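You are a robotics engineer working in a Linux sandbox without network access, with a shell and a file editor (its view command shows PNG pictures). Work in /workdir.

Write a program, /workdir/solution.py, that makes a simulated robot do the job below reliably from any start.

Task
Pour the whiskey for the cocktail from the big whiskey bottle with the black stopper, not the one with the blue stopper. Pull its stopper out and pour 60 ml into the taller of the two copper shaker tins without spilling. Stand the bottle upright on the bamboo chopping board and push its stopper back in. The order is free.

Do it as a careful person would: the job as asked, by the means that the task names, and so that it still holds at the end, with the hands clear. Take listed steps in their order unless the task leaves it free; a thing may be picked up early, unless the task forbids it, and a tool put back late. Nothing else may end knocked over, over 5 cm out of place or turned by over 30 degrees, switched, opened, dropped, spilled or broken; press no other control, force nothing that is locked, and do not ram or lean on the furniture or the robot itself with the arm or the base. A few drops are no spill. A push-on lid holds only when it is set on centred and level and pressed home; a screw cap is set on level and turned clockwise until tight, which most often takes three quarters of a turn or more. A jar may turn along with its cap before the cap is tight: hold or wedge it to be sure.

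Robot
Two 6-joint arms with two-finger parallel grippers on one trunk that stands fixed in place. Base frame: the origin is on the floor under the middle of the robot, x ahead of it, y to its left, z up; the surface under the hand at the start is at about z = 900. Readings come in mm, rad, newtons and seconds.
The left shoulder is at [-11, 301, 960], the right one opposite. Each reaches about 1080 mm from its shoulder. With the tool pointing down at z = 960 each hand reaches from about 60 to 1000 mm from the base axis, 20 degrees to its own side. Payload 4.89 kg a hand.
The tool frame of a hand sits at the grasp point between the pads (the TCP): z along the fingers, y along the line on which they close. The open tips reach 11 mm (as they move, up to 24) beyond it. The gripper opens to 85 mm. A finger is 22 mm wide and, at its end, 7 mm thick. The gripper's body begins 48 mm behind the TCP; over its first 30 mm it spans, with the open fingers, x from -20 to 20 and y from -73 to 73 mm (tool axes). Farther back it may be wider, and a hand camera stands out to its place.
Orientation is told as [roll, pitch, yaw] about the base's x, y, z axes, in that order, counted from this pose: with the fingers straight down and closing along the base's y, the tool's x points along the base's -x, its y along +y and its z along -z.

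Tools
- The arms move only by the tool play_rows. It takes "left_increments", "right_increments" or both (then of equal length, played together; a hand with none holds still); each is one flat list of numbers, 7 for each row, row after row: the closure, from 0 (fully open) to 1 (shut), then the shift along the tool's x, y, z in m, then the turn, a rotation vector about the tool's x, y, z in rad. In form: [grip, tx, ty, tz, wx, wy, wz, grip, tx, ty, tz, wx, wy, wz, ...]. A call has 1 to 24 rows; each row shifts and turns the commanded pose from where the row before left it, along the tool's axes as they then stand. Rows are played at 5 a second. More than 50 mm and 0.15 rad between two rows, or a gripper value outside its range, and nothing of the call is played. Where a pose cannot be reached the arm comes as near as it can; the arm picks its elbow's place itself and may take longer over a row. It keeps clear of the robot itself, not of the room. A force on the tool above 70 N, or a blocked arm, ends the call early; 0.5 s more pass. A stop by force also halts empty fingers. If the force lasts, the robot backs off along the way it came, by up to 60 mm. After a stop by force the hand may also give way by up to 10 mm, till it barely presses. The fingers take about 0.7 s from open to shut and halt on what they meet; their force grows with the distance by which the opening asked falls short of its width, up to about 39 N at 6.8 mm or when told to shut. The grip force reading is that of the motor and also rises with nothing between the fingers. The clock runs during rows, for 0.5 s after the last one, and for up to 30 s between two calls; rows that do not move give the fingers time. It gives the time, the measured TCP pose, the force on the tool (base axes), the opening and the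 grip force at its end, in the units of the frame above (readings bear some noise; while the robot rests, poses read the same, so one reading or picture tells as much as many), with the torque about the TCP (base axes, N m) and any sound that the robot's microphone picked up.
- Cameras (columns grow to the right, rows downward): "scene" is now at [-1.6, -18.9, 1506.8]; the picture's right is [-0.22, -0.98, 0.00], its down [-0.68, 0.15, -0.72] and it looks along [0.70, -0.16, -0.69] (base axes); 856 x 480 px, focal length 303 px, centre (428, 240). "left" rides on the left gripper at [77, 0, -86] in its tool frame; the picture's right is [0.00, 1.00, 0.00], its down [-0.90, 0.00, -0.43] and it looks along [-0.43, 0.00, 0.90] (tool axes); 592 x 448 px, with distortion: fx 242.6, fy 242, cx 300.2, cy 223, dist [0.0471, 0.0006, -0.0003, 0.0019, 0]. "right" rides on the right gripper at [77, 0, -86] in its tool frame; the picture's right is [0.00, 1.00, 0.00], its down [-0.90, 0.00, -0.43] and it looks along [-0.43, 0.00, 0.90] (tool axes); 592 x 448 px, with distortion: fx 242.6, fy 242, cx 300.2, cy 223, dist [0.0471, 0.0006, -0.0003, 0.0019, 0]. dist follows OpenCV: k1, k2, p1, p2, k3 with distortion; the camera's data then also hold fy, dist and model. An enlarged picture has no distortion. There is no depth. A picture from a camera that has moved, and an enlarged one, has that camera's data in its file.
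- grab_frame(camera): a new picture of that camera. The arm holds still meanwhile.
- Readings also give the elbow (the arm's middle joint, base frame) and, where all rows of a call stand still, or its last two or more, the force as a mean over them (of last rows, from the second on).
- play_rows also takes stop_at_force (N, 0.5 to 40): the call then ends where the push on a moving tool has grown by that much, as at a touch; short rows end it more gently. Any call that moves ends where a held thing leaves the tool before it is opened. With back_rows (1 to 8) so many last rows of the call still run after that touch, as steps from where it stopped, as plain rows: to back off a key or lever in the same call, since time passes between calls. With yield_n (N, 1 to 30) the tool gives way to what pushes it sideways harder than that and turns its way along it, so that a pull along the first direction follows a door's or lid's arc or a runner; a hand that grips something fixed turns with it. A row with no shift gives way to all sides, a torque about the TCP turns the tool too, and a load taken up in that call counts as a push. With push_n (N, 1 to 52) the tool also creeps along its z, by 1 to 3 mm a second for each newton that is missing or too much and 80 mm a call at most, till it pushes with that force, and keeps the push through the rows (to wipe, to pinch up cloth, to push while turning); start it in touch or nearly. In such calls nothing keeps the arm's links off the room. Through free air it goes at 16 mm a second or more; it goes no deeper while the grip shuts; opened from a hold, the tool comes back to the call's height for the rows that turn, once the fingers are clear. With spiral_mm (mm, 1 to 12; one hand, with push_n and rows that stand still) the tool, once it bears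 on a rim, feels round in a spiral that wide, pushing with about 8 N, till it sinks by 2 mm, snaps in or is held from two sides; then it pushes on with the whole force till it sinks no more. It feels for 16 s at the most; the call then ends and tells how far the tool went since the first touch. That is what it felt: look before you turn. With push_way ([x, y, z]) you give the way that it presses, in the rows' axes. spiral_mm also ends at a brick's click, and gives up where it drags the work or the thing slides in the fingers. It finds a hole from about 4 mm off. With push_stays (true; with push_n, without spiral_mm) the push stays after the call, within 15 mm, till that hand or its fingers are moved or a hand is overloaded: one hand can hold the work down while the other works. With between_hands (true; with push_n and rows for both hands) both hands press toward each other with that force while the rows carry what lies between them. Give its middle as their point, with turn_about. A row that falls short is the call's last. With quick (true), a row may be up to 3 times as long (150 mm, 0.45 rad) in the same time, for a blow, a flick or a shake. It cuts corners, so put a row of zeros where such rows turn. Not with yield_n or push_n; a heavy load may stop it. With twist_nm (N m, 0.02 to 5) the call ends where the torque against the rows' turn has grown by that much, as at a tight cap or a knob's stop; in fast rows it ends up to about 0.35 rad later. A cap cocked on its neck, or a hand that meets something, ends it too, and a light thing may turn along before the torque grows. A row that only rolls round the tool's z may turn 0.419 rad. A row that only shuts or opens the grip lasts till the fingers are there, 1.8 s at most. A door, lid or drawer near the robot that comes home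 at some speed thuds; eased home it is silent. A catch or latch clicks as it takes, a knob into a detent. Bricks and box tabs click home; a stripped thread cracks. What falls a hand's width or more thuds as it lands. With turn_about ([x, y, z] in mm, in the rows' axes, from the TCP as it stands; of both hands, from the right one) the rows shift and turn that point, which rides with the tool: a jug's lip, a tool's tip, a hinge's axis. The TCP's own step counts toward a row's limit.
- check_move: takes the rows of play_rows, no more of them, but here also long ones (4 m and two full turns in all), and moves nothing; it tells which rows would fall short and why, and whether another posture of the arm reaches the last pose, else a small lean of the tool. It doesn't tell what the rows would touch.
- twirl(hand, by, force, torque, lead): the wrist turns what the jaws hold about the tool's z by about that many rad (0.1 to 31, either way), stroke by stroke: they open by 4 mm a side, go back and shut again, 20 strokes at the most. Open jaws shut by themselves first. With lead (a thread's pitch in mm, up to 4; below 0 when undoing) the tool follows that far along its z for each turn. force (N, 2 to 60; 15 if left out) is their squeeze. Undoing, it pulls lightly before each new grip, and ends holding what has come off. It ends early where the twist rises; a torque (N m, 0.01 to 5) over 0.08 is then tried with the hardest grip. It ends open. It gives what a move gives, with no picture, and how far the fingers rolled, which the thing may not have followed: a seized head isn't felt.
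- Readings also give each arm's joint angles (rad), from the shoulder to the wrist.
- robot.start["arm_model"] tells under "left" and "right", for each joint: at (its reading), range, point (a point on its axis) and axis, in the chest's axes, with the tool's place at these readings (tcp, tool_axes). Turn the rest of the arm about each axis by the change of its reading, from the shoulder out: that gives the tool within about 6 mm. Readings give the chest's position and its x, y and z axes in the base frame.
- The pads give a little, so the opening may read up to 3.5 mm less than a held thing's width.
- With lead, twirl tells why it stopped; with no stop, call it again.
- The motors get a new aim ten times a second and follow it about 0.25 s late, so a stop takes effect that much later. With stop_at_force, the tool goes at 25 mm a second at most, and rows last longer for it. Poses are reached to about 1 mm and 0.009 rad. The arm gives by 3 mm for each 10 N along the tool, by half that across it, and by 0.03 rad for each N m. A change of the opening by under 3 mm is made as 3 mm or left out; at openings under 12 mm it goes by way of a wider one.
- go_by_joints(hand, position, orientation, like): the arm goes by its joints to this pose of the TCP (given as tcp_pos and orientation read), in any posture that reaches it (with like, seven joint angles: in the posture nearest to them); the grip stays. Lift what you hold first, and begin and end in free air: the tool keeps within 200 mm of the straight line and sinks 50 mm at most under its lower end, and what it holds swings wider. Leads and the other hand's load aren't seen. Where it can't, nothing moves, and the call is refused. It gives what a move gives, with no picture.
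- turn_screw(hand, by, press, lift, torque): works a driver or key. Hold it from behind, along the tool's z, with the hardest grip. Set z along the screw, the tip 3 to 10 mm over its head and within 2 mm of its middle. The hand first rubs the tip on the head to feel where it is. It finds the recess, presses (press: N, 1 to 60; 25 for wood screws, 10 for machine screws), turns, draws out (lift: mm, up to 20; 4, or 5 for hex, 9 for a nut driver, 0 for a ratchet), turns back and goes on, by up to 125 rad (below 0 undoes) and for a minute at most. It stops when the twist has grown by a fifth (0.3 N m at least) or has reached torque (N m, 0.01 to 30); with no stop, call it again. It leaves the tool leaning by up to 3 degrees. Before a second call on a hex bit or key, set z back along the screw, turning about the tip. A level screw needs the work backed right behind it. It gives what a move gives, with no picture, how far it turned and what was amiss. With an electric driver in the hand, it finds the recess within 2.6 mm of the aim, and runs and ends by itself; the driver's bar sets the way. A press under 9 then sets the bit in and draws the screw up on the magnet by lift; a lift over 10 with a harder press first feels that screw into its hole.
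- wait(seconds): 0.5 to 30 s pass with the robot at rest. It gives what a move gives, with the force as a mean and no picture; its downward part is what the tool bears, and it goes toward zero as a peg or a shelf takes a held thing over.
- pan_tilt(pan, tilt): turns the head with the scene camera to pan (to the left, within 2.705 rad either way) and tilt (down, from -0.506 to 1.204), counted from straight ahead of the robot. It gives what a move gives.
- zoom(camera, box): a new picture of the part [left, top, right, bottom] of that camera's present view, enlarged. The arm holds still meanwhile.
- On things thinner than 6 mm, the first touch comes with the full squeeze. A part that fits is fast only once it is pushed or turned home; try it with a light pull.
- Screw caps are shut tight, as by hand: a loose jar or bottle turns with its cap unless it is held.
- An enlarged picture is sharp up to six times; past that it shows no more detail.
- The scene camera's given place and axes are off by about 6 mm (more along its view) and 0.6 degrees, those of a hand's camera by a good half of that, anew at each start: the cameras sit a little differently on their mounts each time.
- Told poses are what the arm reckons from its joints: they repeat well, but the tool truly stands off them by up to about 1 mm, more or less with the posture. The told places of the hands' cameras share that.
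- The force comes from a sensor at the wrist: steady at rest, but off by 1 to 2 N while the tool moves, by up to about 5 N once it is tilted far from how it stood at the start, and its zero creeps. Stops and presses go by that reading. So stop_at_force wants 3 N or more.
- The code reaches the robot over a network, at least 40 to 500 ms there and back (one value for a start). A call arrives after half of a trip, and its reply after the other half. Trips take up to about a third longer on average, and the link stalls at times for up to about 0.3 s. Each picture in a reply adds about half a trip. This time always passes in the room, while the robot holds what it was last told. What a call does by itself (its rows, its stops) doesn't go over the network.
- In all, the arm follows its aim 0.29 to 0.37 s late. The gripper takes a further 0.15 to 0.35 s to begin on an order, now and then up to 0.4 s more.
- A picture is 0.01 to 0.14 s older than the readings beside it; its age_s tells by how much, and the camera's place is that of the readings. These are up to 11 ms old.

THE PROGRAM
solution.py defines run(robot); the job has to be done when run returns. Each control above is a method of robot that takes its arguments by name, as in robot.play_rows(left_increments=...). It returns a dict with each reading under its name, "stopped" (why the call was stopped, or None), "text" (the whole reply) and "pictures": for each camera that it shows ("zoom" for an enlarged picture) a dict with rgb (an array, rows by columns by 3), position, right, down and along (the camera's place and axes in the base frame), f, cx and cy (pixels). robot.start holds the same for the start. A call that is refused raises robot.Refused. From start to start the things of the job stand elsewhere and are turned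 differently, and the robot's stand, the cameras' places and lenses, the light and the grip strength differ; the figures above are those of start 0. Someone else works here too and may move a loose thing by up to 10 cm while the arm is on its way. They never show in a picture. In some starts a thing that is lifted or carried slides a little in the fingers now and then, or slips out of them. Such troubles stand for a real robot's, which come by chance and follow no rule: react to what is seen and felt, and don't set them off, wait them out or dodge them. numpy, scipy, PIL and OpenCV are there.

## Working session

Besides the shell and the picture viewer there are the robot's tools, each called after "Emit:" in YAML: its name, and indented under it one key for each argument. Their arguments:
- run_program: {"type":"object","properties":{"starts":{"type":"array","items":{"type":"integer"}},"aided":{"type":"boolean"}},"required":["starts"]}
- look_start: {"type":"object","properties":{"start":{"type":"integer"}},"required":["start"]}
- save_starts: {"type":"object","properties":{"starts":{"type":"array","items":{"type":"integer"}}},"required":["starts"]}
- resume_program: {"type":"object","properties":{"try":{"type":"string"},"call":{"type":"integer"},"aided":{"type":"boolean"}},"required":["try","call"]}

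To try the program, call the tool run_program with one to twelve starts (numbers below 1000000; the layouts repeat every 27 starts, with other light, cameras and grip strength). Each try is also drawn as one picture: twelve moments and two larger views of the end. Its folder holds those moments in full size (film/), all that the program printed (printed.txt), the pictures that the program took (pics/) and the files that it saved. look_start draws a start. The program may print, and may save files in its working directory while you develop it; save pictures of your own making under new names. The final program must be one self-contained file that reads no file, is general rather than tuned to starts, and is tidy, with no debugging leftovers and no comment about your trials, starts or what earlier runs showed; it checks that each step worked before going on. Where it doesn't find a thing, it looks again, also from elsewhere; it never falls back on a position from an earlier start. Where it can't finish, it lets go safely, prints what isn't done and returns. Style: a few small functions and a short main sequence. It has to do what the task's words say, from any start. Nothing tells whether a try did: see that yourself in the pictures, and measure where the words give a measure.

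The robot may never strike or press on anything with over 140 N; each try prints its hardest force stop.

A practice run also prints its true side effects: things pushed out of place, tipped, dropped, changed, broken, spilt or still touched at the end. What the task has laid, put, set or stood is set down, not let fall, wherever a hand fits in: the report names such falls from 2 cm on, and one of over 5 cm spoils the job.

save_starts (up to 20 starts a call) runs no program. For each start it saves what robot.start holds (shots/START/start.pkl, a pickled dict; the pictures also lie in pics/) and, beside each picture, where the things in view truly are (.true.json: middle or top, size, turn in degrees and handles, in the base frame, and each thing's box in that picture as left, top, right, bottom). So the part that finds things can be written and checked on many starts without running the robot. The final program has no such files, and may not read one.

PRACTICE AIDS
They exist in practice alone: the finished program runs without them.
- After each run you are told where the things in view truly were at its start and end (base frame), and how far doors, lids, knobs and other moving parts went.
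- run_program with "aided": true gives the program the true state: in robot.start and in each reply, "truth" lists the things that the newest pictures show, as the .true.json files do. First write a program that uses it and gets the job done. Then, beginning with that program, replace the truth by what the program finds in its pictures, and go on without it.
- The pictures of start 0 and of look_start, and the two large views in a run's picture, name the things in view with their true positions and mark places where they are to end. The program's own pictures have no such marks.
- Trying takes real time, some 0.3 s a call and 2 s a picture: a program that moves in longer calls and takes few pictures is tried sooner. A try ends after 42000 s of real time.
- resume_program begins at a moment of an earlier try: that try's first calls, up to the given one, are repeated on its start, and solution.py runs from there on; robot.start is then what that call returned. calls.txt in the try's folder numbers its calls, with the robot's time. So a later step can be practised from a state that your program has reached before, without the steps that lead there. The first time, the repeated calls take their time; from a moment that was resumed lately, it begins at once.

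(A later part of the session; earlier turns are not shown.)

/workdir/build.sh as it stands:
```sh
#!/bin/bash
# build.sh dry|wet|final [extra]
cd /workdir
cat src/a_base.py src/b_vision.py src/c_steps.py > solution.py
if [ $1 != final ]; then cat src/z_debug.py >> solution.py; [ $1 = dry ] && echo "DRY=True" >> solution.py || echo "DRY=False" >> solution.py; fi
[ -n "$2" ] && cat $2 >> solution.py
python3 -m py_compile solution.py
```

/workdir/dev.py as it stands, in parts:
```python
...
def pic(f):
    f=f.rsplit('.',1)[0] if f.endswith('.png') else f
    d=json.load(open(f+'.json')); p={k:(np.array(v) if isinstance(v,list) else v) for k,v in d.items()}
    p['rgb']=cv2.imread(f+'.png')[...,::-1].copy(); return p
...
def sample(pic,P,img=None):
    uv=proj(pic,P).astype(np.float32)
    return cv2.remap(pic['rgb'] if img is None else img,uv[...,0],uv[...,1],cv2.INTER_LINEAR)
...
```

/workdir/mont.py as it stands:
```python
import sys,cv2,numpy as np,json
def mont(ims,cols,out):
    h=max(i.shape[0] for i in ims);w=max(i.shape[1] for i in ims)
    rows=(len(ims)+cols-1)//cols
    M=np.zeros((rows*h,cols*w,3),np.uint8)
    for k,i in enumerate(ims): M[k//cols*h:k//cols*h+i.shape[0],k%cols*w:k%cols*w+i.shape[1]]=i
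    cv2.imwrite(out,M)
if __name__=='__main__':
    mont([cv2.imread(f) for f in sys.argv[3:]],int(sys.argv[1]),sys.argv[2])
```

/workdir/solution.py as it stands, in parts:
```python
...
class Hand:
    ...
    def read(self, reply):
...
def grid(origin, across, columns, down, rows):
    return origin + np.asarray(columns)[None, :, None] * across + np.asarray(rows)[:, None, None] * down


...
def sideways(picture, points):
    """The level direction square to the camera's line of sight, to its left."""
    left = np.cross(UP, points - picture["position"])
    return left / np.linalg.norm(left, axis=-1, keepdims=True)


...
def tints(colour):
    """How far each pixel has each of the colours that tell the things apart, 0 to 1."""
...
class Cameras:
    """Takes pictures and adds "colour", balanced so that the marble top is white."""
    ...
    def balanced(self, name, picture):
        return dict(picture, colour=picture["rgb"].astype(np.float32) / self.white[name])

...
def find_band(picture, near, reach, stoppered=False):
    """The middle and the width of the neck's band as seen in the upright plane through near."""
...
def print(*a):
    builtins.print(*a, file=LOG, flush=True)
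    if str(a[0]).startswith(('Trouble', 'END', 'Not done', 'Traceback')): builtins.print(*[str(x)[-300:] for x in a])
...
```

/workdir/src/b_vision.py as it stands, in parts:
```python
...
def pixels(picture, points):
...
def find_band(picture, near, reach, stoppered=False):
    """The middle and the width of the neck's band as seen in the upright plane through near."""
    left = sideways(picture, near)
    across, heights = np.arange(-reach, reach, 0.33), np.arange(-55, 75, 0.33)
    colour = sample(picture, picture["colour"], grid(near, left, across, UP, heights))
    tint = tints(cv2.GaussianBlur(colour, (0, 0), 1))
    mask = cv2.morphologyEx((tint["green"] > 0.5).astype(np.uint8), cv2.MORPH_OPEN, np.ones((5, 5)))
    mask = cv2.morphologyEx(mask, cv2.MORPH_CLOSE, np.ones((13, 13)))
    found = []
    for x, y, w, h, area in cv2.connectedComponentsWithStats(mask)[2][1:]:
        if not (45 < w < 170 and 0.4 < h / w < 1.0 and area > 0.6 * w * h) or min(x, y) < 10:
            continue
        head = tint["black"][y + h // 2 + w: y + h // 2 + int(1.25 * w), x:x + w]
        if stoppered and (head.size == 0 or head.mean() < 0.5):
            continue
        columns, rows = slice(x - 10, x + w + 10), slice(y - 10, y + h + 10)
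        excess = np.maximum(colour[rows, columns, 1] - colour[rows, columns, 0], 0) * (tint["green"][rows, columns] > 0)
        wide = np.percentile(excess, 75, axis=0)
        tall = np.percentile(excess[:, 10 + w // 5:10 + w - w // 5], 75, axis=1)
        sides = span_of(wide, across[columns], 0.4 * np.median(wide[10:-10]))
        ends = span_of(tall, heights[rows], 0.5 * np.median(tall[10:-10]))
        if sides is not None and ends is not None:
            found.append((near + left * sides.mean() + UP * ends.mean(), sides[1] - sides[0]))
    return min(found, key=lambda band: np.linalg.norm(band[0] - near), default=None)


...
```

View /tmp/m.png

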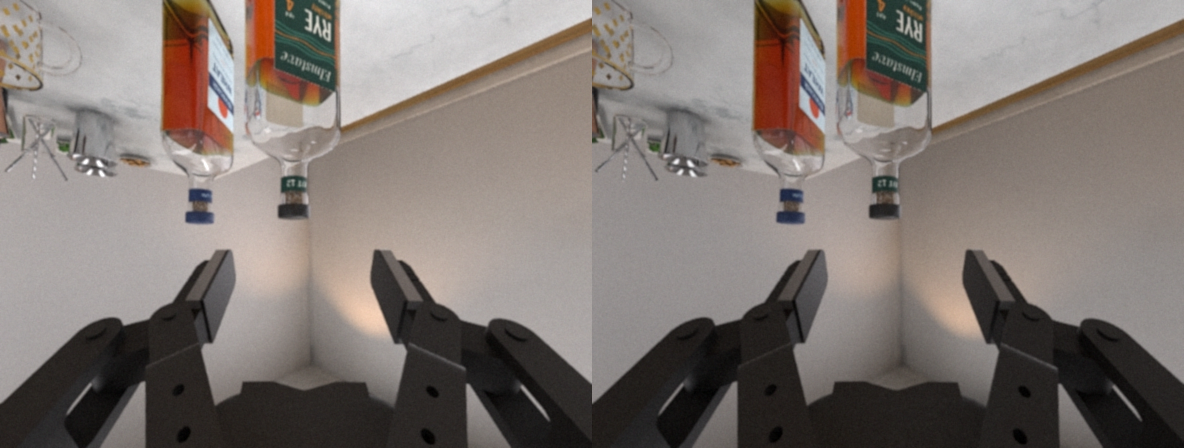

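```bash
cd /workdir && cat dev.py && cat > t12.py <<'E'
from dev import *
import solution as S
def cams(d):
    class R: pass
    r=R(); r.start={'pictures':{n:pic(f'{d}/pics/000_{n}.png') for n in ('scene','left','right')}}
    return S.Cameras(r)
d='runs/018_start34'; C=cams(d); ims=[]
for f in ('011','026'):
    p=C.balanced('left',pic(f'{d}/pics/{f}_left.png'))
    near=np.array([810,-74,900+236.5])
    print(S.find_band(p,near,170,True),S.find_band(p,near,170,False))
    left=S.sideways(p,near); across,heights=np.arange(-60,60,.33),np.arange(-55,75,.33)
    colour=S.sample(p,p['colour'],S.grid(near,left,across,S.UP,heights)); t=S.tints(cv2.GaussianBlur(colour,(0,0),1))
    mask=cv2.morphologyEx((t['green']>.5).astype(np.uint8),cv2.MORPH_OPEN,np.ones((5,5))); mask=cv2.morphologyEx(mask,cv2.MORPH_CLOSE,np.ones((13,13)))
    print(cv2.connectedComponentsWithStats(mask)[2][1:])
    ims+=[(np.clip(colour[::-1,:,::-1],0,1)*255).astype(np.uint8)]+[np.dstack([(x[::-1]*255).astype(np.uint8)]*3) for x in (t['green'],mask,t['black'])]
from mont import mont
mont(ims,4,'/tmp/m.png')
E
python3 t12.py
```

```text
import json,cv2,numpy as np,glob
from mont import mont
np.set_printoptions(precision=2,suppress=True,linewidth=200)
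def pic(f):
    f=f.rsplit('.',1)[0] if f.endswith('.png') else f
    d=json.load(open(f+'.json')); p={k:(np.array(v) if isinstance(v,list) else v) for k,v in d.items()}
    p['rgb']=cv2.imread(f+'.png')[...,::-1].copy(); return p
def proj(pic,P):
    d=np.asarray(P,float)-pic['position']; z=d@pic['along']
    x,y=d@pic['right']/z,d@pic['down']/z
    if 'dist' in pic:
        k1,k2,p1,p2,k3=pic['dist']; r=x*x+y*y; s=1+r*(k1+r*(k2+r*k3))
        x,y=x*s+2*p1*x*y+p2*(r+2*x*x),y*s+p1*(r+2*y*y)+2*p2*x*y
    return np.stack([pic['cx']+pic['f']*x,pic['cy']+pic.get('fy',pic['f'])*y],-1)
def sample(pic,P,img=None):
    uv=proj(pic,P).astype(np.float32)
    return cv2.remap(pic['rgb'] if img is None else img,uv[...,0],uv[...,1],cv2.INTER_LINEAR)
def truth(s):
    d={}
    for c in ['scene','left','right']:
        for t in json.load(open(f'/workdir/shots/{s}/pics/000_{c}.true.json'))['things']: d.setdefault(t['name'],t)
    o=d['part-peeled orange']['centre']; sh=np.array([o[0]-541,o[1]-137,0.])
    return dict(rye=np.array(d['rye whiskey bottle']['centre']),yaw=d['rye whiskey bottle']['yaw'],tin=np.array(d['large copper shaker tin']['centre']),shift=sh,wheat=sh+[754,-258,1029],bitters=sh+[570,-195,984],board=sh+[528,93,918])
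None None
[[ 119  124   72   47 2053]]
(array([ 804. ,  -80. , 1129.5]), 26.834575608343062) (array([ 804. ,  -80. , 1129.5]), 26.834575608343062)
[[ 118  124   74   47 2143]]
```

View /tmp/m.png

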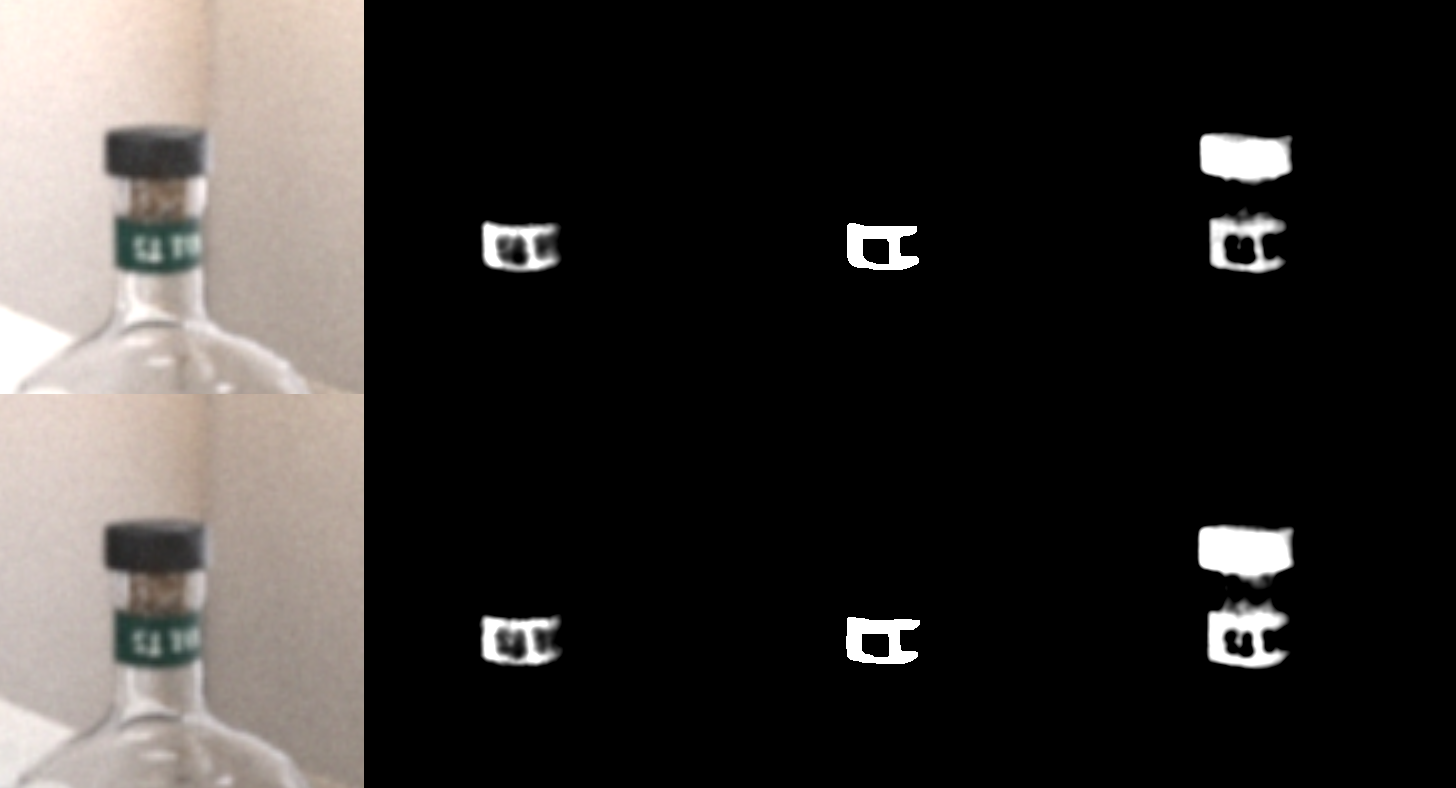

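```bash
cd /workdir && ls runs/018_start34/ runs/018_start34/pics | grep -v png | head -20; cat runs/018_start34/pics/011_left.json | head -c 700
```

```text
runs/018_start34/:
calls.txt
film
log.txt
pics
printed.txt
solution.py

runs/018_start34/pics:
000_left.json
000_right.json
000_scene.json
005_scene.json
006_zoom.json
011_left.json
020_scene.json
021_zoom.json
026_left.json
027_zoom.json
029_left.json
{"position": [623.7, 112.7, 1195.3], "right": [0.7099, 0.7042, 0.0051], "down": [0.0529, -0.0606, 0.9967], "along": [0.7022, -0.7074, -0.0802], "f": 242.6, "cx": 300.2, "cy": 223.0, "fy": 242.0, "dist": [0.0471, 0.0006, -0.0003, 0.0019, 0], "model": "radial", "age_s": 0.047}
```

```bash
cd /workdir && cp solution.py /tmp/old_sol.py && sed -i 's/mask = cv2.morphologyEx(mask, cv2.MORPH_CLOSE, np.ones((13, 13)))/mask = cv2.morphologyEx(mask, cv2.MORPH_CLOSE, np.ones((31, 13)))/' src/b_vision.py && ./build.sh final && cat > t12.py <<'E'
from dev import *
import sys,re; sys.path.insert(0,'/tmp')
import solution as S, importlib.util
src=open('/tmp/old_sol.py').read().split('# ======== development')[0]
import types; O=types.ModuleType('O'); exec(src,O.__dict__)
def cams(d):
    class R: pass
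    r=R(); r.start={'pictures':{n:pic(f'{d}/pics/000_{n}.png') for n in ('scene','left','right')}}
    return S.Cameras(r)
n=0; fills=[]
for d in sorted(glob.glob('runs/01[458]_*')):
    C=cams(d)
    T=[np.array(eval(m)) for m in re.findall(r"sight_bottle.*\((\[[-\d., ]+\]), [-\d.]+, \d+\)\)",open(d+'/log.txt').read())]
    fs=sorted(glob.glob(d+'/pics/*.png'))
    for i,f in enumerate(fs):
        if f.endswith('left.png') and '000' not in f[-14:]:
          for g,reach in ((f,170),(fs[i+1] if i+1<len(fs) else '',50)):
            if reach==50 and not g.endswith('zoom.png'): continue
            p=C.balanced('left',pic(g)); p0=pic(f)
            t=min(T,key=lambda t:np.linalg.norm(np.array(S.pixels(p0,t+[0,0,107.5]))-[300,200])+0.2*np.linalg.norm(t-p0['position']))+[0,0,107.5]
            a,b=O.find_band(p,t,reach,False),S.find_band(p,t,reach,False); n+=1
            if (a is None)!=(b is None) or (a is not None and (np.abs(a[0]-b[0]).max()>.3 or abs(a[1]-b[1])>.2)): print(g,a,b)
            elif a is None: print(g,'both none')
print(n)
E
python3 t12.py
```

```text
runs/014_start12/pics/164_left.png both none
runs/014_start12/pics/185_left.png both none
518
```

```bash
cd /workdir && cat > /tmp/t.py <<'E'
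import sys; sys.path.insert(0,'/workdir')
from dev import *
import solution as S
class R: pass
d='runs/018_start34'; r=R(); r.start={'pictures':{n:pic(f'{d}/pics/000_{n}.png') for n in ('scene','left','right')}}
C=S.Cameras(r)
for f in ('011','026'): print(S.find_band(C.balanced('left',pic(f'{d}/pics/{f}_left.png')),np.array([810,-74,1136.5]),170,True))
E
python3 /tmp/t.py && ./build.sh wet && tail -1 solution.py
```

```text
(array([ 804.02,  -79.97, 1129.35]), np.float64(26.18023657052499))
(array([ 804.03,  -79.97, 1129.52]), np.float64(26.834575608343062))
DRY=False
```

Emit:
run_program:
  starts: [41,42,43,44,45,46,47,48,49,50]
  aided: true

```text
start 41: the program ran to its end; ended at 552 s after 253 calls; force stops 0; side effects: none; picture: runs/019_start41/film.png
truly, at the start (base frame, mm): rye whiskey bottle middle [723.0, -96.0, 1029.0], turned 7.0 degrees; large copper shaker tin middle [412.0, -244.0, 988.0], turned 21.0 degrees; chopping board top [478.0, 92.0, 918.0], turned 88.0 degrees; bitters cap middle [520.0, -196.0, 1062.0], turned 112.0 degrees; cork stopper middle [704.0, -259.0, 1158.0], turned 142.0 degrees; bitters bottle middle [520.0, -196.0, 984.0], turned 112.0 degrees; half-lifted orange peel middle [518.0, 113.0, 968.0], turned 90.0 degrees; part-peeled orange middle [491.0, 137.0, 955.0], turned 90.0 degrees; gilt glass mug middle [536.0, -394.0, 946.0], turned 18.0 degrees; torn orange end middle [432.0, -117.0, 917.0], turned 90.0 degrees; cork stopper middle [723.0, -96.0, 1158.0], turned 7.0 degrees; bamboo chopping board middle [478.0, 92.0, 909.0], turned 88.0 degrees; gilt rocks glass middle [385.0, -500.0, 946.0], turned 110.0 degrees; orange peel middle [551.0, 101.0, 923.0]; wheat whiskey bottle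 middle [704.0, -259.0, 1029.0], turned 142.0 degrees; tall copper jigger middle [500.0, -565.0, 961.0], turned 90.0 degrees
truly, at the end (base frame, mm): rye whiskey bottle middle [469.0, 3.0, 1047.0], turned -55.0 degrees; large copper shaker tin middle [412.0, -244.0, 988.0], turned 21.0 degrees; cork stopper middle [469.0, 3.0, 1176.0], turned -48.0 degrees; half-lifted orange peel middle [518.0, 113.0, 968.0], turned 90.0 degrees; part-peeled orange middle [491.0, 137.0, 955.0], turned 90.0 degrees; bamboo chopping board middle [478.0, 92.0, 909.0], turned 88.0 degrees; orange peel middle [551.0, 102.0, 923.0]; torn orange end middle [432.0, -117.0, 917.0], turned 90.0 degrees; bitters cap middle [520.0, -196.0, 1062.0], turned 112.0 degrees; bitters bottle middle [520.0, -196.0, 984.0], turned 112.0 degrees; cork stopper middle [704.0, -259.0, 1158.0], turned 142.0 degrees; tall copper jigger middle [500.0, -565.0, 961.0], turned 90.0 degrees; black muddler middle [490.0, -675.0, 1004.0], turned 90.0 degrees
truly, parts that move: syrup pump slides from 0 (shut) to 13 (open) mm: -0 at the start, -0 to -0 on the way, -0 at the end
Trouble: the bottle's outline is not to be seen
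Trouble: the bottle has been moved
END poured 59.7 heard snap ([469.0, 3.0, 1176.0], 0)

start 42: the program ran to its end; ended at 247 s after 137 calls; force stops 0; side effects: none; picture: runs/019_start42/film.png
truly, at the start (base frame, mm): rye whiskey bottle middle [650.0, -89.0, 1029.0], turned 129.0 degrees; large copper shaker tin middle [422.0, -133.0, 988.0], turned -46.0 degrees; chopping board top [528.0, 193.0, 918.0], turned 88.0 degrees; cork stopper middle [650.0, -89.0, 1158.0], turned 129.0 degrees; bitters cap middle [570.0, -95.0, 1062.0], turned 112.0 degrees; cork stopper middle [754.0, -158.0, 1158.0], turned 142.0 degrees; bitters bottle middle [570.0, -95.0, 984.0], turned 112.0 degrees; gilt rocks glass middle [435.0, -400.0, 946.0], turned 110.0 degrees; gilt glass mug middle [587.0, -294.0, 946.0], turned 18.0 degrees; tall copper jigger middle [550.0, -465.0, 961.0], turned 90.0 degrees; half-lifted orange peel middle [568.0, 213.0, 968.0], turned 90.0 degrees; small copper shaker tin middle [425.0, -515.0, 964.0], turned 90.0 degrees; torn orange end middle [482.0, -17.0, 917.0], turned 90.0 degrees; part-peeled orange middle [541.0, 237.0, 955.0], turned 90.0 degrees
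truly, at the end (base frame, mm): rye whiskey bottle middle [489.0, 101.0, 1047.0], turned 120.0 degrees; large copper shaker tin middle [422.0, -133.0, 988.0], turned -46.0 degrees; cork stopper middle [489.0, 101.0, 1176.0], turned 120.0 degrees; part-peeled orange middle [541.0, 237.0, 955.0], turned 90.0 degrees; half-lifted orange peel middle [568.0, 213.0, 968.0], turned 90.0 degrees; bamboo chopping board middle [528.0, 193.0, 909.0], turned 88.0 degrees; orange peel middle [601.0, 202.0, 923.0]; torn orange end middle [482.0, -17.0, 917.0], turned 90.0 degrees; bitters cap middle [570.0, -95.0, 1062.0], turned 112.0 degrees; bitters bottle middle [570.0, -95.0, 984.0], turned 112.0 degrees; black muddler middle [540.0, -575.0, 1004.0], turned 90.0 degrees; small copper shaker tin middle [425.0, -515.0, 964.0], turned 90.0 degrees; tall copper jigger middle [550.0, -465.0, 961.0], turned 90.0 degrees
END poured 58.4 heard snap ([489.0, 101.0, 1176.0], 0)

start 43: the program ran to its end; ended at 320 s after 177 calls; force stops 0; side effects: none; picture: runs/019_start43/film.png
truly, at the start (base frame, mm): rye whiskey bottle middle [794.0, -12.0, 1029.0], turned 6.0 degrees; large copper shaker tin middle [456.0, -272.0, 988.0], turned 95.0 degrees; chopping board top [528.0, 143.0, 918.0], turned 88.0 degrees; bitters cap middle [570.0, -145.0, 1062.0], turned 112.0 degrees; cork stopper middle [754.0, -208.0, 1158.0], turned 142.0 degrees; bitters bottle middle [570.0, -145.0, 984.0], turned 112.0 degrees; gilt glass mug middle [587.0, -344.0, 946.0], turned 18.0 degrees; torn orange end middle [482.0, -67.0, 917.0], turned 90.0 degrees; gilt rocks glass middle [435.0, -450.0, 946.0], turned 110.0 degrees; half-lifted orange peel middle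 [568.0, 163.0, 968.0], turned 90.0 degrees; part-peeled orange middle [541.0, 187.0, 955.0], turned 90.0 degrees; tall copper jigger middle [550.0, -515.0, 961.0], turned 90.0 degrees
truly, at the end (base frame, mm): rye whiskey bottle middle [484.0, 85.0, 1047.0], turned -30.0 degrees; large copper shaker tin middle [456.0, -272.0, 988.0], turned 95.0 degrees; chopping board top [528.0, 143.0, 918.0], turned 88.0 degrees; cork stopper middle [484.0, 85.0, 1176.0], turned -24.0 degrees; part-peeled orange middle [541.0, 188.0, 955.0], turned 90.0 degrees; half-lifted orange peel middle [568.0, 163.0, 968.0], turned 90.0 degrees; bamboo chopping board middle [528.0, 143.0, 909.0], turned 88.0 degrees; orange peel middle [601.0, 152.0, 923.0]; torn orange end middle [482.0, -67.0, 917.0], turned 90.0 degrees; bitters cap middle [570.0, -145.0, 1062.0], turned 112.0 degrees; bitters bottle middle [570.0, -145.0, 984.0], turned 112.0 degrees; tall copper jigger middle [550.0, -515.0, 961.0], turned 90.0 degrees; black muddler middle [540.0, -625.0, 1004.0], turned 90.0 degrees; small copper shaker tin middle [425.0, -565.0, 964.0], turned 90.0 degrees; cork stopper middle [754.0, -208.0, 1158.0], turned 142.0 degrees
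truly, parts that move: syrup pump slides from 0 (shut) to 13 (open) mm: -0 at the start, -0 to -0 on the way, -0 at the end
Trouble: the bottle has slid far in the fingers
END poured 60.9 heard snap ([484.0, 85.0, 1176.0], 0)

start 44: the program ran to its end; ended at 224 s after 165 calls; force stops 0; side effects: none; picture: runs/019_start44/film.png
truly, at the start (base frame, mm): rye whiskey bottle middle [939.0, -155.0, 1029.0], turned 131.0 degrees; large copper shaker tin middle [490.0, -234.0, 988.0], turned 159.0 degrees; chopping board top [578.0, 142.0, 918.0], turned 88.0 degrees; bitters cap middle [620.0, -146.0, 1062.0], turned 112.0 degrees; half-lifted orange peel middle [618.0, 163.0, 968.0], turned 90.0 degrees; part-peeled orange middle [591.0, 187.0, 955.0], turned 90.0 degrees; bitters bottle middle [620.0, -146.0, 984.0], turned 112.0 degrees; torn orange end middle [532.0, -67.0, 917.0], turned 90.0 degrees
truly, at the end (base frame, mm): rye whiskey bottle middle [940.0, -155.0, 1029.0], turned 130.0 degrees; large copper shaker tin middle [490.0, -234.0, 988.0], turned 159.0 degrees; chopping board top [578.0, 142.0, 918.0], turned 88.0 degrees; cork stopper middle [940.0, -155.0, 1158.0], turned 130.0 degrees; cork stopper middle [804.0, -209.0, 1158.0], turned 142.0 degrees; wheat whiskey bottle middle [804.0, -209.0, 1029.0], turned 142.0 degrees; bitters cap middle [620.0, -146.0, 1062.0], turned 112.0 degrees; bitters bottle middle [620.0, -146.0, 984.0], turned 112.0 degrees; orange peel middle [651.0, 151.0, 923.0]; half-lifted orange peel middle [618.0, 163.0, 968.0], turned 90.0 degrees; gilt glass mug middle [636.0, -344.0, 946.0], turned 18.0 degrees; torn orange end middle [532.0, -67.0, 917.0], turned 90.0 degrees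; small copper shaker tin middle [475.0, -565.0, 964.0], turned 90.0 degrees; tall copper jigger middle [600.0, -515.0, 961.0], turned 90.0 degrees; black muddler middle [590.0, -625.0, 1004.0], turned 90.0 degrees; part-peeled orange middle [591.0, 187.0, 955.0], turned 90.0 degrees
truly, parts that move: syrup pump slides from 0 (shut) to 13 (open) mm: -0 at the start, -0 to -0 on the way, -0 at the end
Trouble: the left hand did not get through (out of reach)
Trouble: the left hand did not get through (out of reach)
Trouble: the left hand did not get through (out of reach)
Trouble: the left hand did not get through (out of reach)
Trouble: the left hand did not get through (out of reach)
Not done: pouring 60 ml; 0 ml were measured out.
Not done: standing the bottle on the board with its stopper pushed back in.
END poured 0.0 heard  ([940.0, -155.0, 1158.0], 0)

start 45: the program ran to its end; ended at 280 s after 159 calls; force stops 0; side effects: none; picture: runs/019_start45/film.png
truly, at the start (base frame, mm): rye whiskey bottle middle [600.0, -89.0, 1029.0], turned 129.0 degrees; large copper shaker tin middle [367.0, -188.0, 988.0], turned 35.0 degrees; chopping board top [478.0, 192.0, 918.0], turned 88.0 degrees; cork stopper middle [600.0, -89.0, 1158.0], turned 129.0 degrees; bitters cap middle [520.0, -96.0, 1062.0], turned 112.0 degrees; cork stopper middle [704.0, -159.0, 1158.0], turned 142.0 degrees; bitters bottle middle [520.0, -96.0, 984.0], turned 112.0 degrees; half-lifted orange peel middle [518.0, 213.0, 968.0], turned 90.0 degrees; part-peeled orange middle [491.0, 237.0, 955.0], turned 90.0 degrees; gilt glass mug middle [536.0, -294.0, 946.0], turned 18.0 degrees; gilt rocks glass middle [385.0, -400.0, 946.0], turned 110.0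 degrees; bamboo chopping board middle [478.0, 192.0, 909.0], turned 88.0 degrees; tall copper jigger middle [500.0, -465.0, 961.0], turned 90.0 degrees; torn orange end middle [432.0, -17.0, 917.0], turned 90.0 degrees; orange peel middle [551.0, 201.0, 923.0]; wheat whiskey bottle middle [704.0, -159.0, 1029.0], turned 142.0 degrees
truly, at the end (base frame, mm): rye whiskey bottle middle [496.0, 90.0, 1047.0], turned 160.0 degrees; large copper shaker tin middle [367.0, -188.0, 988.0], turned 35.0 degrees; cork stopper middle [496.0, 90.0, 1176.0], turned 159.0 degrees; half-lifted orange peel middle [518.0, 213.0, 968.0], turned 90.0 degrees; part-peeled orange middle [491.0, 237.0, 955.0], turned 90.0 degrees; bamboo chopping board middle [478.0, 192.0, 909.0], turned 88.0 degrees; torn orange end middle [432.0, -17.0, 917.0], turned 90.0 degrees; bitters cap middle [520.0, -96.0, 1062.0], turned 112.0 degrees; orange peel middle [551.0, 202.0, 923.0]; bitters bottle middle [520.0, -96.0, 984.0], turned 112.0 degrees; black muddler middle [490.0, -575.0, 1004.0], turned 90.0 degrees; tall copper jigger middle [500.0, -465.0, 961.0], turned 90.0 degrees; small copper shaker tin middle [375.0, -515.0, 964.0], turned 90.0 degrees; cork stopper middle [704.0, -159.0, 1158.0], turned 142.0 degrees
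truly, parts that move: syrup pump slides from 0 (shut) to 13 (open) mm: -0 at the start, -0 to -0 on the way, -0 at the end
END poured 58.1 heard snap ([496.0, 90.0, 1176.0], 0)

start 46: the program ran to its end; ended at 263 s after 137 calls; force stops 0; side effects: none; picture: runs/019_start46/film.png
truly, at the start (base frame, mm): rye whiskey bottle middle [650.0, -139.0, 1029.0], turned 129.0 degrees; large copper shaker tin middle [437.0, -232.0, 988.0], turned 127.0 degrees; chopping board top [528.0, 142.0, 918.0], turned 88.0 degrees; bitters cap middle [570.0, -146.0, 1062.0], turned 112.0 degrees; cork stopper middle [650.0, -139.0, 1158.0], turned 129.0 degrees; bitters bottle middle [570.0, -146.0, 984.0], turned 112.0 degrees; half-lifted orange peel middle [568.0, 163.0, 968.0], turned 90.0 degrees; cork stopper middle [754.0, -209.0, 1158.0], turned 142.0 degrees; gilt rocks glass middle [435.0, -450.0, 946.0], turned 110.0 degrees; part-peeled orange middle [541.0, 187.0, 955.0], turned 90.0 degrees; gilt glass mug middle [586.0, -344.0, 946.0], turned 18.0 degrees; bamboo chopping board middle [528.0, 142.0, 909.0], turned 88.0 degrees; tall copper jigger middle [550.0, -515.0, 961.0], turned 90.0 degrees; small copper shaker tin middle [425.0, -565.0, 964.0], turned 90.0 degrees; torn orange end middle [482.0, -67.0, 917.0], turned 90.0 degrees
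truly, at the end (base frame, mm): rye whiskey bottle middle [487.0, 49.0, 1047.0], turned 120.0 degrees; large copper shaker tin middle [437.0, -232.0, 988.0], turned 127.0 degrees; cork stopper middle [487.0, 49.0, 1176.0], turned 119.0 degrees; part-peeled orange middle [541.0, 187.0, 955.0], turned 90.0 degrees; half-lifted orange peel middle [568.0, 163.0, 968.0], turned 90.0 degrees; bamboo chopping board middle [528.0, 142.0, 909.0], turned 88.0 degrees; orange peel middle [601.0, 151.0, 923.0]; torn orange end middle [482.0, -67.0, 917.0], turned 90.0 degrees; bitters cap middle [570.0, -146.0, 1062.0], turned 112.0 degrees; bitters bottle middle [570.0, -146.0, 984.0], turned 112.0 degrees; tall copper jigger middle [550.0, -515.0, 961.0], turned 90.0 degrees; black muddler middle [540.0, -625.0, 1004.0], turned 90.0 degrees; small copper shaker tin middle [425.0, -565.0, 964.0], turned 90.0 degrees; cork stopper middle [754.0, -209.0, 1158.0], turned 142.0 degrees
truly, parts that move: syrup pump slides from 0 (shut) to 13 (open) mm: -0 at the start, -0 to -0 on the way, -0 at the end
END poured 61.9 heard snap ([487.0, 49.0, 1176.0], 0)

start 47: the program ran to its end; ended at 274 s after 133 calls; force stops 0; side effects: none; picture: runs/019_start47/film.png
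truly, at the start (base frame, mm): rye whiskey bottle middle [650.0, -89.0, 1029.0], turned 129.0 degrees; large copper shaker tin middle [450.0, -154.0, 988.0], turned -141.0 degrees; chopping board top [528.0, 192.0, 918.0], turned 88.0 degrees; bitters cap middle [570.0, -96.0, 1062.0], turned 112.0 degrees; cork stopper middle [650.0, -89.0, 1158.0], turned 129.0 degrees; half-lifted orange peel middle [568.0, 213.0, 968.0], turned 90.0 degrees; part-peeled orange middle [541.0, 237.0, 955.0], turned 90.0 degrees; torn orange end middle [482.0, -17.0, 917.0], turned 90.0 degrees; bitters bottle middle [570.0, -96.0, 984.0], turned 112.0 degrees; bamboo chopping board middle [528.0, 192.0, 909.0], turned 88.0 degrees; orange peel middle [601.0, 201.0, 923.0]; cork stopper middle [754.0, -159.0, 1158.0], turned 142.0 degrees; gilt rocks glass middle [435.0, -400.0, 946.0], turned 110.0 degrees
truly, at the end (base frame, mm): rye whiskey bottle middle [491.0, 107.0, 1047.0], turned 120.0 degrees; large copper shaker tin middle [450.0, -154.0, 988.0], turned -141.0 degrees; cork stopper middle [491.0, 107.0, 1176.0], turned 120.0 degrees; part-peeled orange middle [541.0, 237.0, 955.0], turned 90.0 degrees; half-lifted orange peel middle [568.0, 213.0, 968.0], turned 90.0 degrees; bamboo chopping board middle [528.0, 192.0, 909.0], turned 88.0 degrees; orange peel middle [601.0, 201.0, 923.0]; torn orange end middle [482.0, -17.0, 917.0], turned 90.0 degrees; bitters cap middle [570.0, -96.0, 1062.0], turned 112.0 degrees; bitters bottle middle [570.0, -96.0, 984.0], turned 112.0 degrees; black muddler middle [540.0, -575.0, 1004.0], turned 90.0 degrees; small copper shaker tin middle [425.0, -515.0, 964.0], turned 90.0 degrees; tall copper jigger middle [550.0, -465.0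, 961.0], turned 90.0 degrees
END poured 59.4 heard snap ([491.0, 107.0, 1176.0], 0)

start 48: the program ran to its end; ended at 275 s after 156 calls; force stops 0; side effects: none; picture: runs/019_start48/film.png
truly, at the start (base frame, mm): rye whiskey bottle middle [690.0, -98.0, 1029.0], turned 0.0 degrees; large copper shaker tin middle [459.0, -160.0, 988.0], turned 112.0 degrees; chopping board top [528.0, 142.0, 918.0], turned 88.0 degrees; bitters cap middle [570.0, -146.0, 1062.0], turned 112.0 degrees; cork stopper middle [690.0, -98.0, 1158.0], turned 0.0 degrees; half-lifted orange peel middle [568.0, 163.0, 968.0], turned 90.0 degrees; part-peeled orange middle [541.0, 187.0, 955.0], turned 90.0 degrees; bamboo chopping board middle [528.0, 142.0, 909.0], turned 88.0 degrees; torn orange end middle [482.0, -67.0, 917.0], turned 90.0 degrees; bitters bottle middle [570.0, -146.0, 984.0], turned 112.0 degrees; orange peel middle [601.0, 151.0, 923.0]; cork stopper middle [754.0, -209.0, 1158.0], turned 142.0 degrees
truly, at the end (base frame, mm): rye whiskey bottle middle [507.0, 46.0, 1047.0], turned -55.0 degrees; large copper shaker tin middle [459.0, -160.0, 988.0], turned 112.0 degrees; cork stopper middle [507.0, 46.0, 1176.0], turned -65.0 degrees; part-peeled orange middle [541.0, 187.0, 955.0], turned 90.0 degrees; half-lifted orange peel middle [568.0, 163.0, 968.0], turned 90.0 degrees; bamboo chopping board middle [528.0, 142.0, 909.0], turned 88.0 degrees; orange peel middle [601.0, 152.0, 923.0]; torn orange end middle [482.0, -67.0, 917.0], turned 90.0 degrees; bitters cap middle [570.0, -146.0, 1062.0], turned 112.0 degrees; bitters bottle middle [570.0, -146.0, 984.0], turned 112.0 degrees; tall copper jigger middle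 [550.0, -515.0, 961.0], turned 90.0 degrees; black muddler middle [540.0, -625.0, 1004.0], turned 90.0 degrees; small copper shaker tin middle [425.0, -565.0, 964.0], turned 90.0 degrees; cork stopper middle [754.0, -209.0, 1158.0], turned 142.0 degrees
truly, parts that move: syrup pump slides from 0 (shut) to 13 (open) mm: -0 at the start, -0 to -0 on the way, -0 at the end
END poured 59.1 heard snap ([507.0, 46.0, 1176.0], 0)

start 49: the program ran to its end; ended at 277 s after 152 calls; force stops 0; side effects: none; picture: runs/019_start49/film.png
truly, at the start (base frame, mm): rye whiskey bottle middle [778.0, 31.0, 1029.0], turned -35.0 degrees; large copper shaker tin middle [458.0, -198.0, 988.0], turned 88.0 degrees; chopping board top [528.0, 193.0, 918.0], turned 88.0 degrees; bitters cap middle [570.0, -95.0, 1062.0], turned 112.0 degrees; bitters bottle middle [570.0, -95.0, 984.0], turned 112.0 degrees; torn orange end middle [482.0, -17.0, 917.0], turned 90.0 degrees; cork stopper middle [754.0, -158.0, 1158.0], turned 142.0 degrees; gilt glass mug middle [587.0, -294.0, 946.0], turned 18.0 degrees; gilt rocks glass middle [435.0, -400.0, 946.0], turned 110.0 degrees
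truly, at the end (base frame, mm): rye whiskey bottle middle [482.0, 106.0, 1047.0], turned -60.0 degrees; large copper shaker tin middle [458.0, -198.0, 988.0], turned 88.0 degrees; cork stopper middle [482.0, 106.0, 1176.0], turned -61.0 degrees; part-peeled orange middle [541.0, 237.0, 955.0], turned 90.0 degrees; half-lifted orange peel middle [568.0, 213.0, 968.0], turned 90.0 degrees; bamboo chopping board middle [528.0, 193.0, 909.0], turned 88.0 degrees; orange peel middle [601.0, 202.0, 923.0]; torn orange end middle [482.0, -17.0, 917.0], turned 90.0 degrees; bitters cap middle [570.0, -95.0, 1062.0], turned 112.0 degrees; bitters bottle middle [570.0, -95.0, 984.0], turned 112.0 degrees; black muddler middle [540.0, -575.0, 1004.0], turned 90.0 degrees; small copper shaker tin middle [425.0, -515.0, 964.0], turned 90.0 degrees; tall copper jigger middle [550.0, -465.0, 961.0], turned 90.0 degrees
END poured 63.5 heard snap ([482.0, 106.0, 1176.0], 0)

start 50: the program ran to its end; ended at 313 s after 146 calls; force stops 0; side effects: none; picture: runs/019_start50/film.png
truly, at the start (base frame, mm): rye whiskey bottle middle [863.0, -157.0, 1029.0], turned -87.0 degrees; large copper shaker tin middle [422.0, -253.0, 988.0], turned -77.0 degrees; chopping board top [528.0, 143.0, 918.0], turned 88.0 degrees; bitters cap middle [570.0, -145.0, 1062.0], turned 112.0 degrees; half-lifted orange peel middle [568.0, 163.0, 968.0], turned 90.0 degrees; part-peeled orange middle [541.0, 187.0, 955.0], turned 90.0 degrees; bamboo chopping board middle [528.0, 143.0, 909.0], turned 88.0 degrees; orange peel middle [601.0, 152.0, 923.0]; torn orange end middle [482.0, -67.0, 917.0], turned 90.0 degrees; bitters bottle middle [570.0, -145.0, 984.0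], turned 112.0 degrees
truly, at the end (base frame, mm): rye whiskey bottle middle [486.0, 53.0, 1047.0], turned -60.0 degrees; large copper shaker tin middle [422.0, -253.0, 988.0], turned -77.0 degrees; cork stopper middle [486.0, 53.0, 1176.0], turned -51.0 degrees; part-peeled orange middle [541.0, 187.0, 955.0], turned 90.0 degrees; half-lifted orange peel middle [568.0, 163.0, 968.0], turned 90.0 degrees; bamboo chopping board middle [528.0, 143.0, 909.0], turned 88.0 degrees; orange peel middle [601.0, 152.0, 923.0]; torn orange end middle [482.0, -67.0, 917.0], turned 90.0 degrees; bitters cap middle [570.0, -145.0, 1062.0], turned 112.0 degrees; bitters bottle middle [570.0, -145.0, 984.0], turned 112.0 degrees; tall copper jigger middle [550.0, -515.0, 961.0], turned 90.0 degrees; black muddler middle [540.0, -625.0, 1004.0], turned 90.0 degrees; small copper shaker tin middle [425.0, -565.0, 964.0], turned 90.0 degrees; cork stopper middle [754.0, -208.0, 1158.0], turned 142.0 degrees
truly, parts that move: syrup pump slides from 0 (shut) to 13 (open) mm: -0 at the start, -0 to -0 on the way, -0 at the end
END poured 62.5 heard snap ([486.0, 53.0, 1176.0], 0)
```

```bash
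cd /workdir && head -32 runs/019_start44/log.txt | cut -c1-260; echo; ls -d runs/*start17; head -24 runs/014_start17/log.txt | cut -c1-220
```

```text
survey #1-5 t=7.3 ('err', array([ 1., 12.]), [array([ 805., -200.,  900.]), array([ 610., -134.,  900.])])
plan_neck_grip #6-7 t=9.3 (-45, 30)
sight_bottle #8-10 t=14.3 (17.3, 'err', array([ 4.6, -4.9]), ([939.0, -155.0, 1029.0], 131.0, 0))
sight_bottle #11-13 t=16.4 (2.4, 'err', array([ 4.5, -2.5]), ([939.0, -155.0, 1029.0], 131.0, 0))
   #15 t=21.1 play_rows {'stop_at_force': 6} left [940.9, -155.7, 1133.3] F [-0.6, -1.1, 2.4] gap 70.4 {}
   shut left 29.5 [-1.4 -1.4  2.4]
   #22 t=25.9 play_rows {} left [940.0, -154.5, 1157.9] F [-0.4, -0.8, -9.2] gap 29.5 {'left hand out of reach, approached as far as the arm can': 'row 1 (row 1: joint 3 at its end (1 is at the shoulder); short by 9.0 mm and 0.0 rad)'}
Trouble: the left hand did not get through (out of reach)
   shut left 29.5 [-0.5 -0.8 -9.2]
   #28 t=33.7 play_rows {'stop_at_force': 5} left [940.1, -155.2, 1157.1] F [-0.5, -0.9, -9.3] gap 29.5 {}
   #29 t=37.5 play_rows {'stop_at_force': 5} left [941.7, -156.5, 1133.7] F [0.8, -2.0, -4.8] gap 29.5 {'stopped': 'stopped in row 16 touch'}
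set_down #25-33 t=44.0 
survey #33-38 t=52.5 ('err', array([4., 9.]), [array([ 805., -200.,  900.]), array([ 610., -134.,  900.])])
plan_neck_grip #39-40 t=54.4 (-45, 30)
sight_bottle #41-43 t=59.3 (13.9, 'err', array([ 4.1, -4.9]), ([941.0, -155.0, 1029.0], 131.0, 0))
sight_bottle #44-46 t=61.5 (2.9, 'err', array([ 3.1, -2.2]), ([941.0, -155.0, 1029.0], 131.0, 0))
   #48 t=65.9 play_rows {'stop_at_force': 6} left [942.6, -155.1, 1134.0] F [-0.6, -1.7, 2.8] gap 70.0 {}
   shut left 29.5 [-1.2 -1.9  3.1]
   #55 t=70.7 play_rows {} left [940.9, -153.7, 1157.9] F [-0.6, -0.8, -9.5] gap 29.5 {'left hand out of reach, approached as far as the arm can': 'row 1 (row 1: joint 3 at its end (1 is at the shoulder); short by 9.0 mm and 0.0 rad)'}
Trouble: the left hand did not get through (out of reach)
   shut left 29.5 [-0.7 -1.  -9.5]
   #61 t=78.1 play_rows {'stop_at_force': 5} left [940.7, -154.4, 1156.9] F [-0.6, -0.8, -9.1] gap 29.5 {}
   #62 t=81.9 play_rows {'stop_at_force': 5} left [942.4, -155.4, 1134.4] F [-0.6, -1.6, -5.1] gap 29.5 {'stopped': 'stopped in row 16 touch'}
set_down #58-66 t=88.3 
survey #66-71 t=96.6 ('err', array([4., 9.]), [array([ 805., -200.,  900.]), array([ 610., -134.,  900.])])
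plan_neck_grip #72-73 t=98.4 (-45, 30)
sight_bottle #74-76 t=103.4 (14.6, 'err', array([ 4.9, -5.6]), ([941.0, -155.0, 1029.0], 131.0, 0))
sight_bottle #77-79 t=105.5 (2.5, 'err', array([ 4.2, -3.2]), ([941.0, -155.0, 1029.0], 131.0, 0))
   #81 t=110.1 play_rows {'stop_at_force': 6} left [943.5, -157.0, 1133.8] F [-1.0, -1.2, 2.7] gap 70.4 {}
   shut left 29.3 [-1.7 -1.5  2.8]
   #83 t=114.7 play_rows {} left [941.8, -155.9, 1151.6] F [-0.6, -1.3, -9.2] gap 29.3 {'left hand out of reach, approached as far as the arm can': 'row 5 (row 5: joint 3 at its end (1 is at the shoulder); short by 5.0 mm and 0.0 rad)'}
   #88 t=115.8 play_rows {} left [940.9, -155.3, 1155.7] F [-0.8, -0.7, -9.2] gap 29.3 {'left hand out of reach, approached as far as the arm can': 'row 1 (row 1: joint 3 at its end (1 is at the shoulder); short by 5.0 mm and 0.0 rad)'}

runs/010_start17
runs/011_start17
runs/012_start17
runs/014_start17
survey #1-5 t=7.1 ('err', array([51., -3.]), [array([ 840., -212.,  900.]), array([ 640., -143.,  900.])])
plan_neck_grip #6-24 t=9.3 (-45, 30)
sight_bottle #25-27 t=16.8 (57.8, 'err', array([-6.3,  4.1]), ([939.0, -155.0, 1029.0], 131.0, 0))
plan_neck_grip #27-28 t=16.8 (-45, 30)
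sight_bottle #29-31 t=19.0 (1.8, 'err', array([-4.8,  3.1]), ([939.0, -155.0, 1029.0], 131.0, 0))
sight_bottle #32-34 t=21.5 (2.4, 'err', array([-6.1,  5.1]), ([939.0, -155.0, 1029.0], 131.0, 0))
   #36 t=26.4 play_rows {'stop_at_force': 6} left [930.5, -147.9, 1134.5] F [1.1, -0.4, -1.1] gap 70.4 {}
   shut left 29.6 [ 1.7 -0.3 -0.6]
   #45 t=36.6 in left [ 61.6  -0.  -85.8] tilt 0 yaw 131.0 gap 29.6
      outline [-38.4  45. ] 83.4
      outline [-57.7  49.2] 106.9
      outline [-59.1  49.2] 108.3
measure_turn #43-51 t=48.5 (-2.0, 'true', -4.0)
choose_place #51-54 t=50.2 (array([515.,  60., 918.]), -60, -58.0)
   #58 t=65.1 play_rows {'stop_at_force': 5} left [513.4, 61.9, 1153.7] F [0.8, 0.3, -9.2] gap 29.6 {'stopped': 'stopped in row 21 touch'}
sight_bottle #61-63 t=72.2 (7.4, 'err', array([2.7, 9.1]), ([519.0, 54.0, 1047.0], 118.0, 0))
sight_bottle #64-66 t=76.5 (8.8, 'err', array([-5.9,  7.6]), ([519.0, 54.0, 1047.0], 118.0, 0))
locate_bottle #60-66 t=76.5 ('err', array([ 0.1, -0.9]))
   #68 t=83.2 play_rows {'stop_at_force': 5} left [508.6, 70.9, 1021.7] F [0.6, -0.1, -0.8] gap 85.1 {}
   shut left 57.3 [ 0.5  0.2 -0.7]
   #71 t=92.9 play_rows {'stop_at_force': 6} right [518.8, 52.3, 1195.1] F [0.4, -0.7, 0.9] gap 85.1 {}
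   shut right 34.7 [ 0.4 -0.4  0.9]
   #73 t=99.2 play_rows {} right [518.6, 53.0, 1239.7] F [-0.2, -0.1, -0.5] gap 34.7 {'heard': 'pop'}
draw_stopper #1-74 t=104.0 
```

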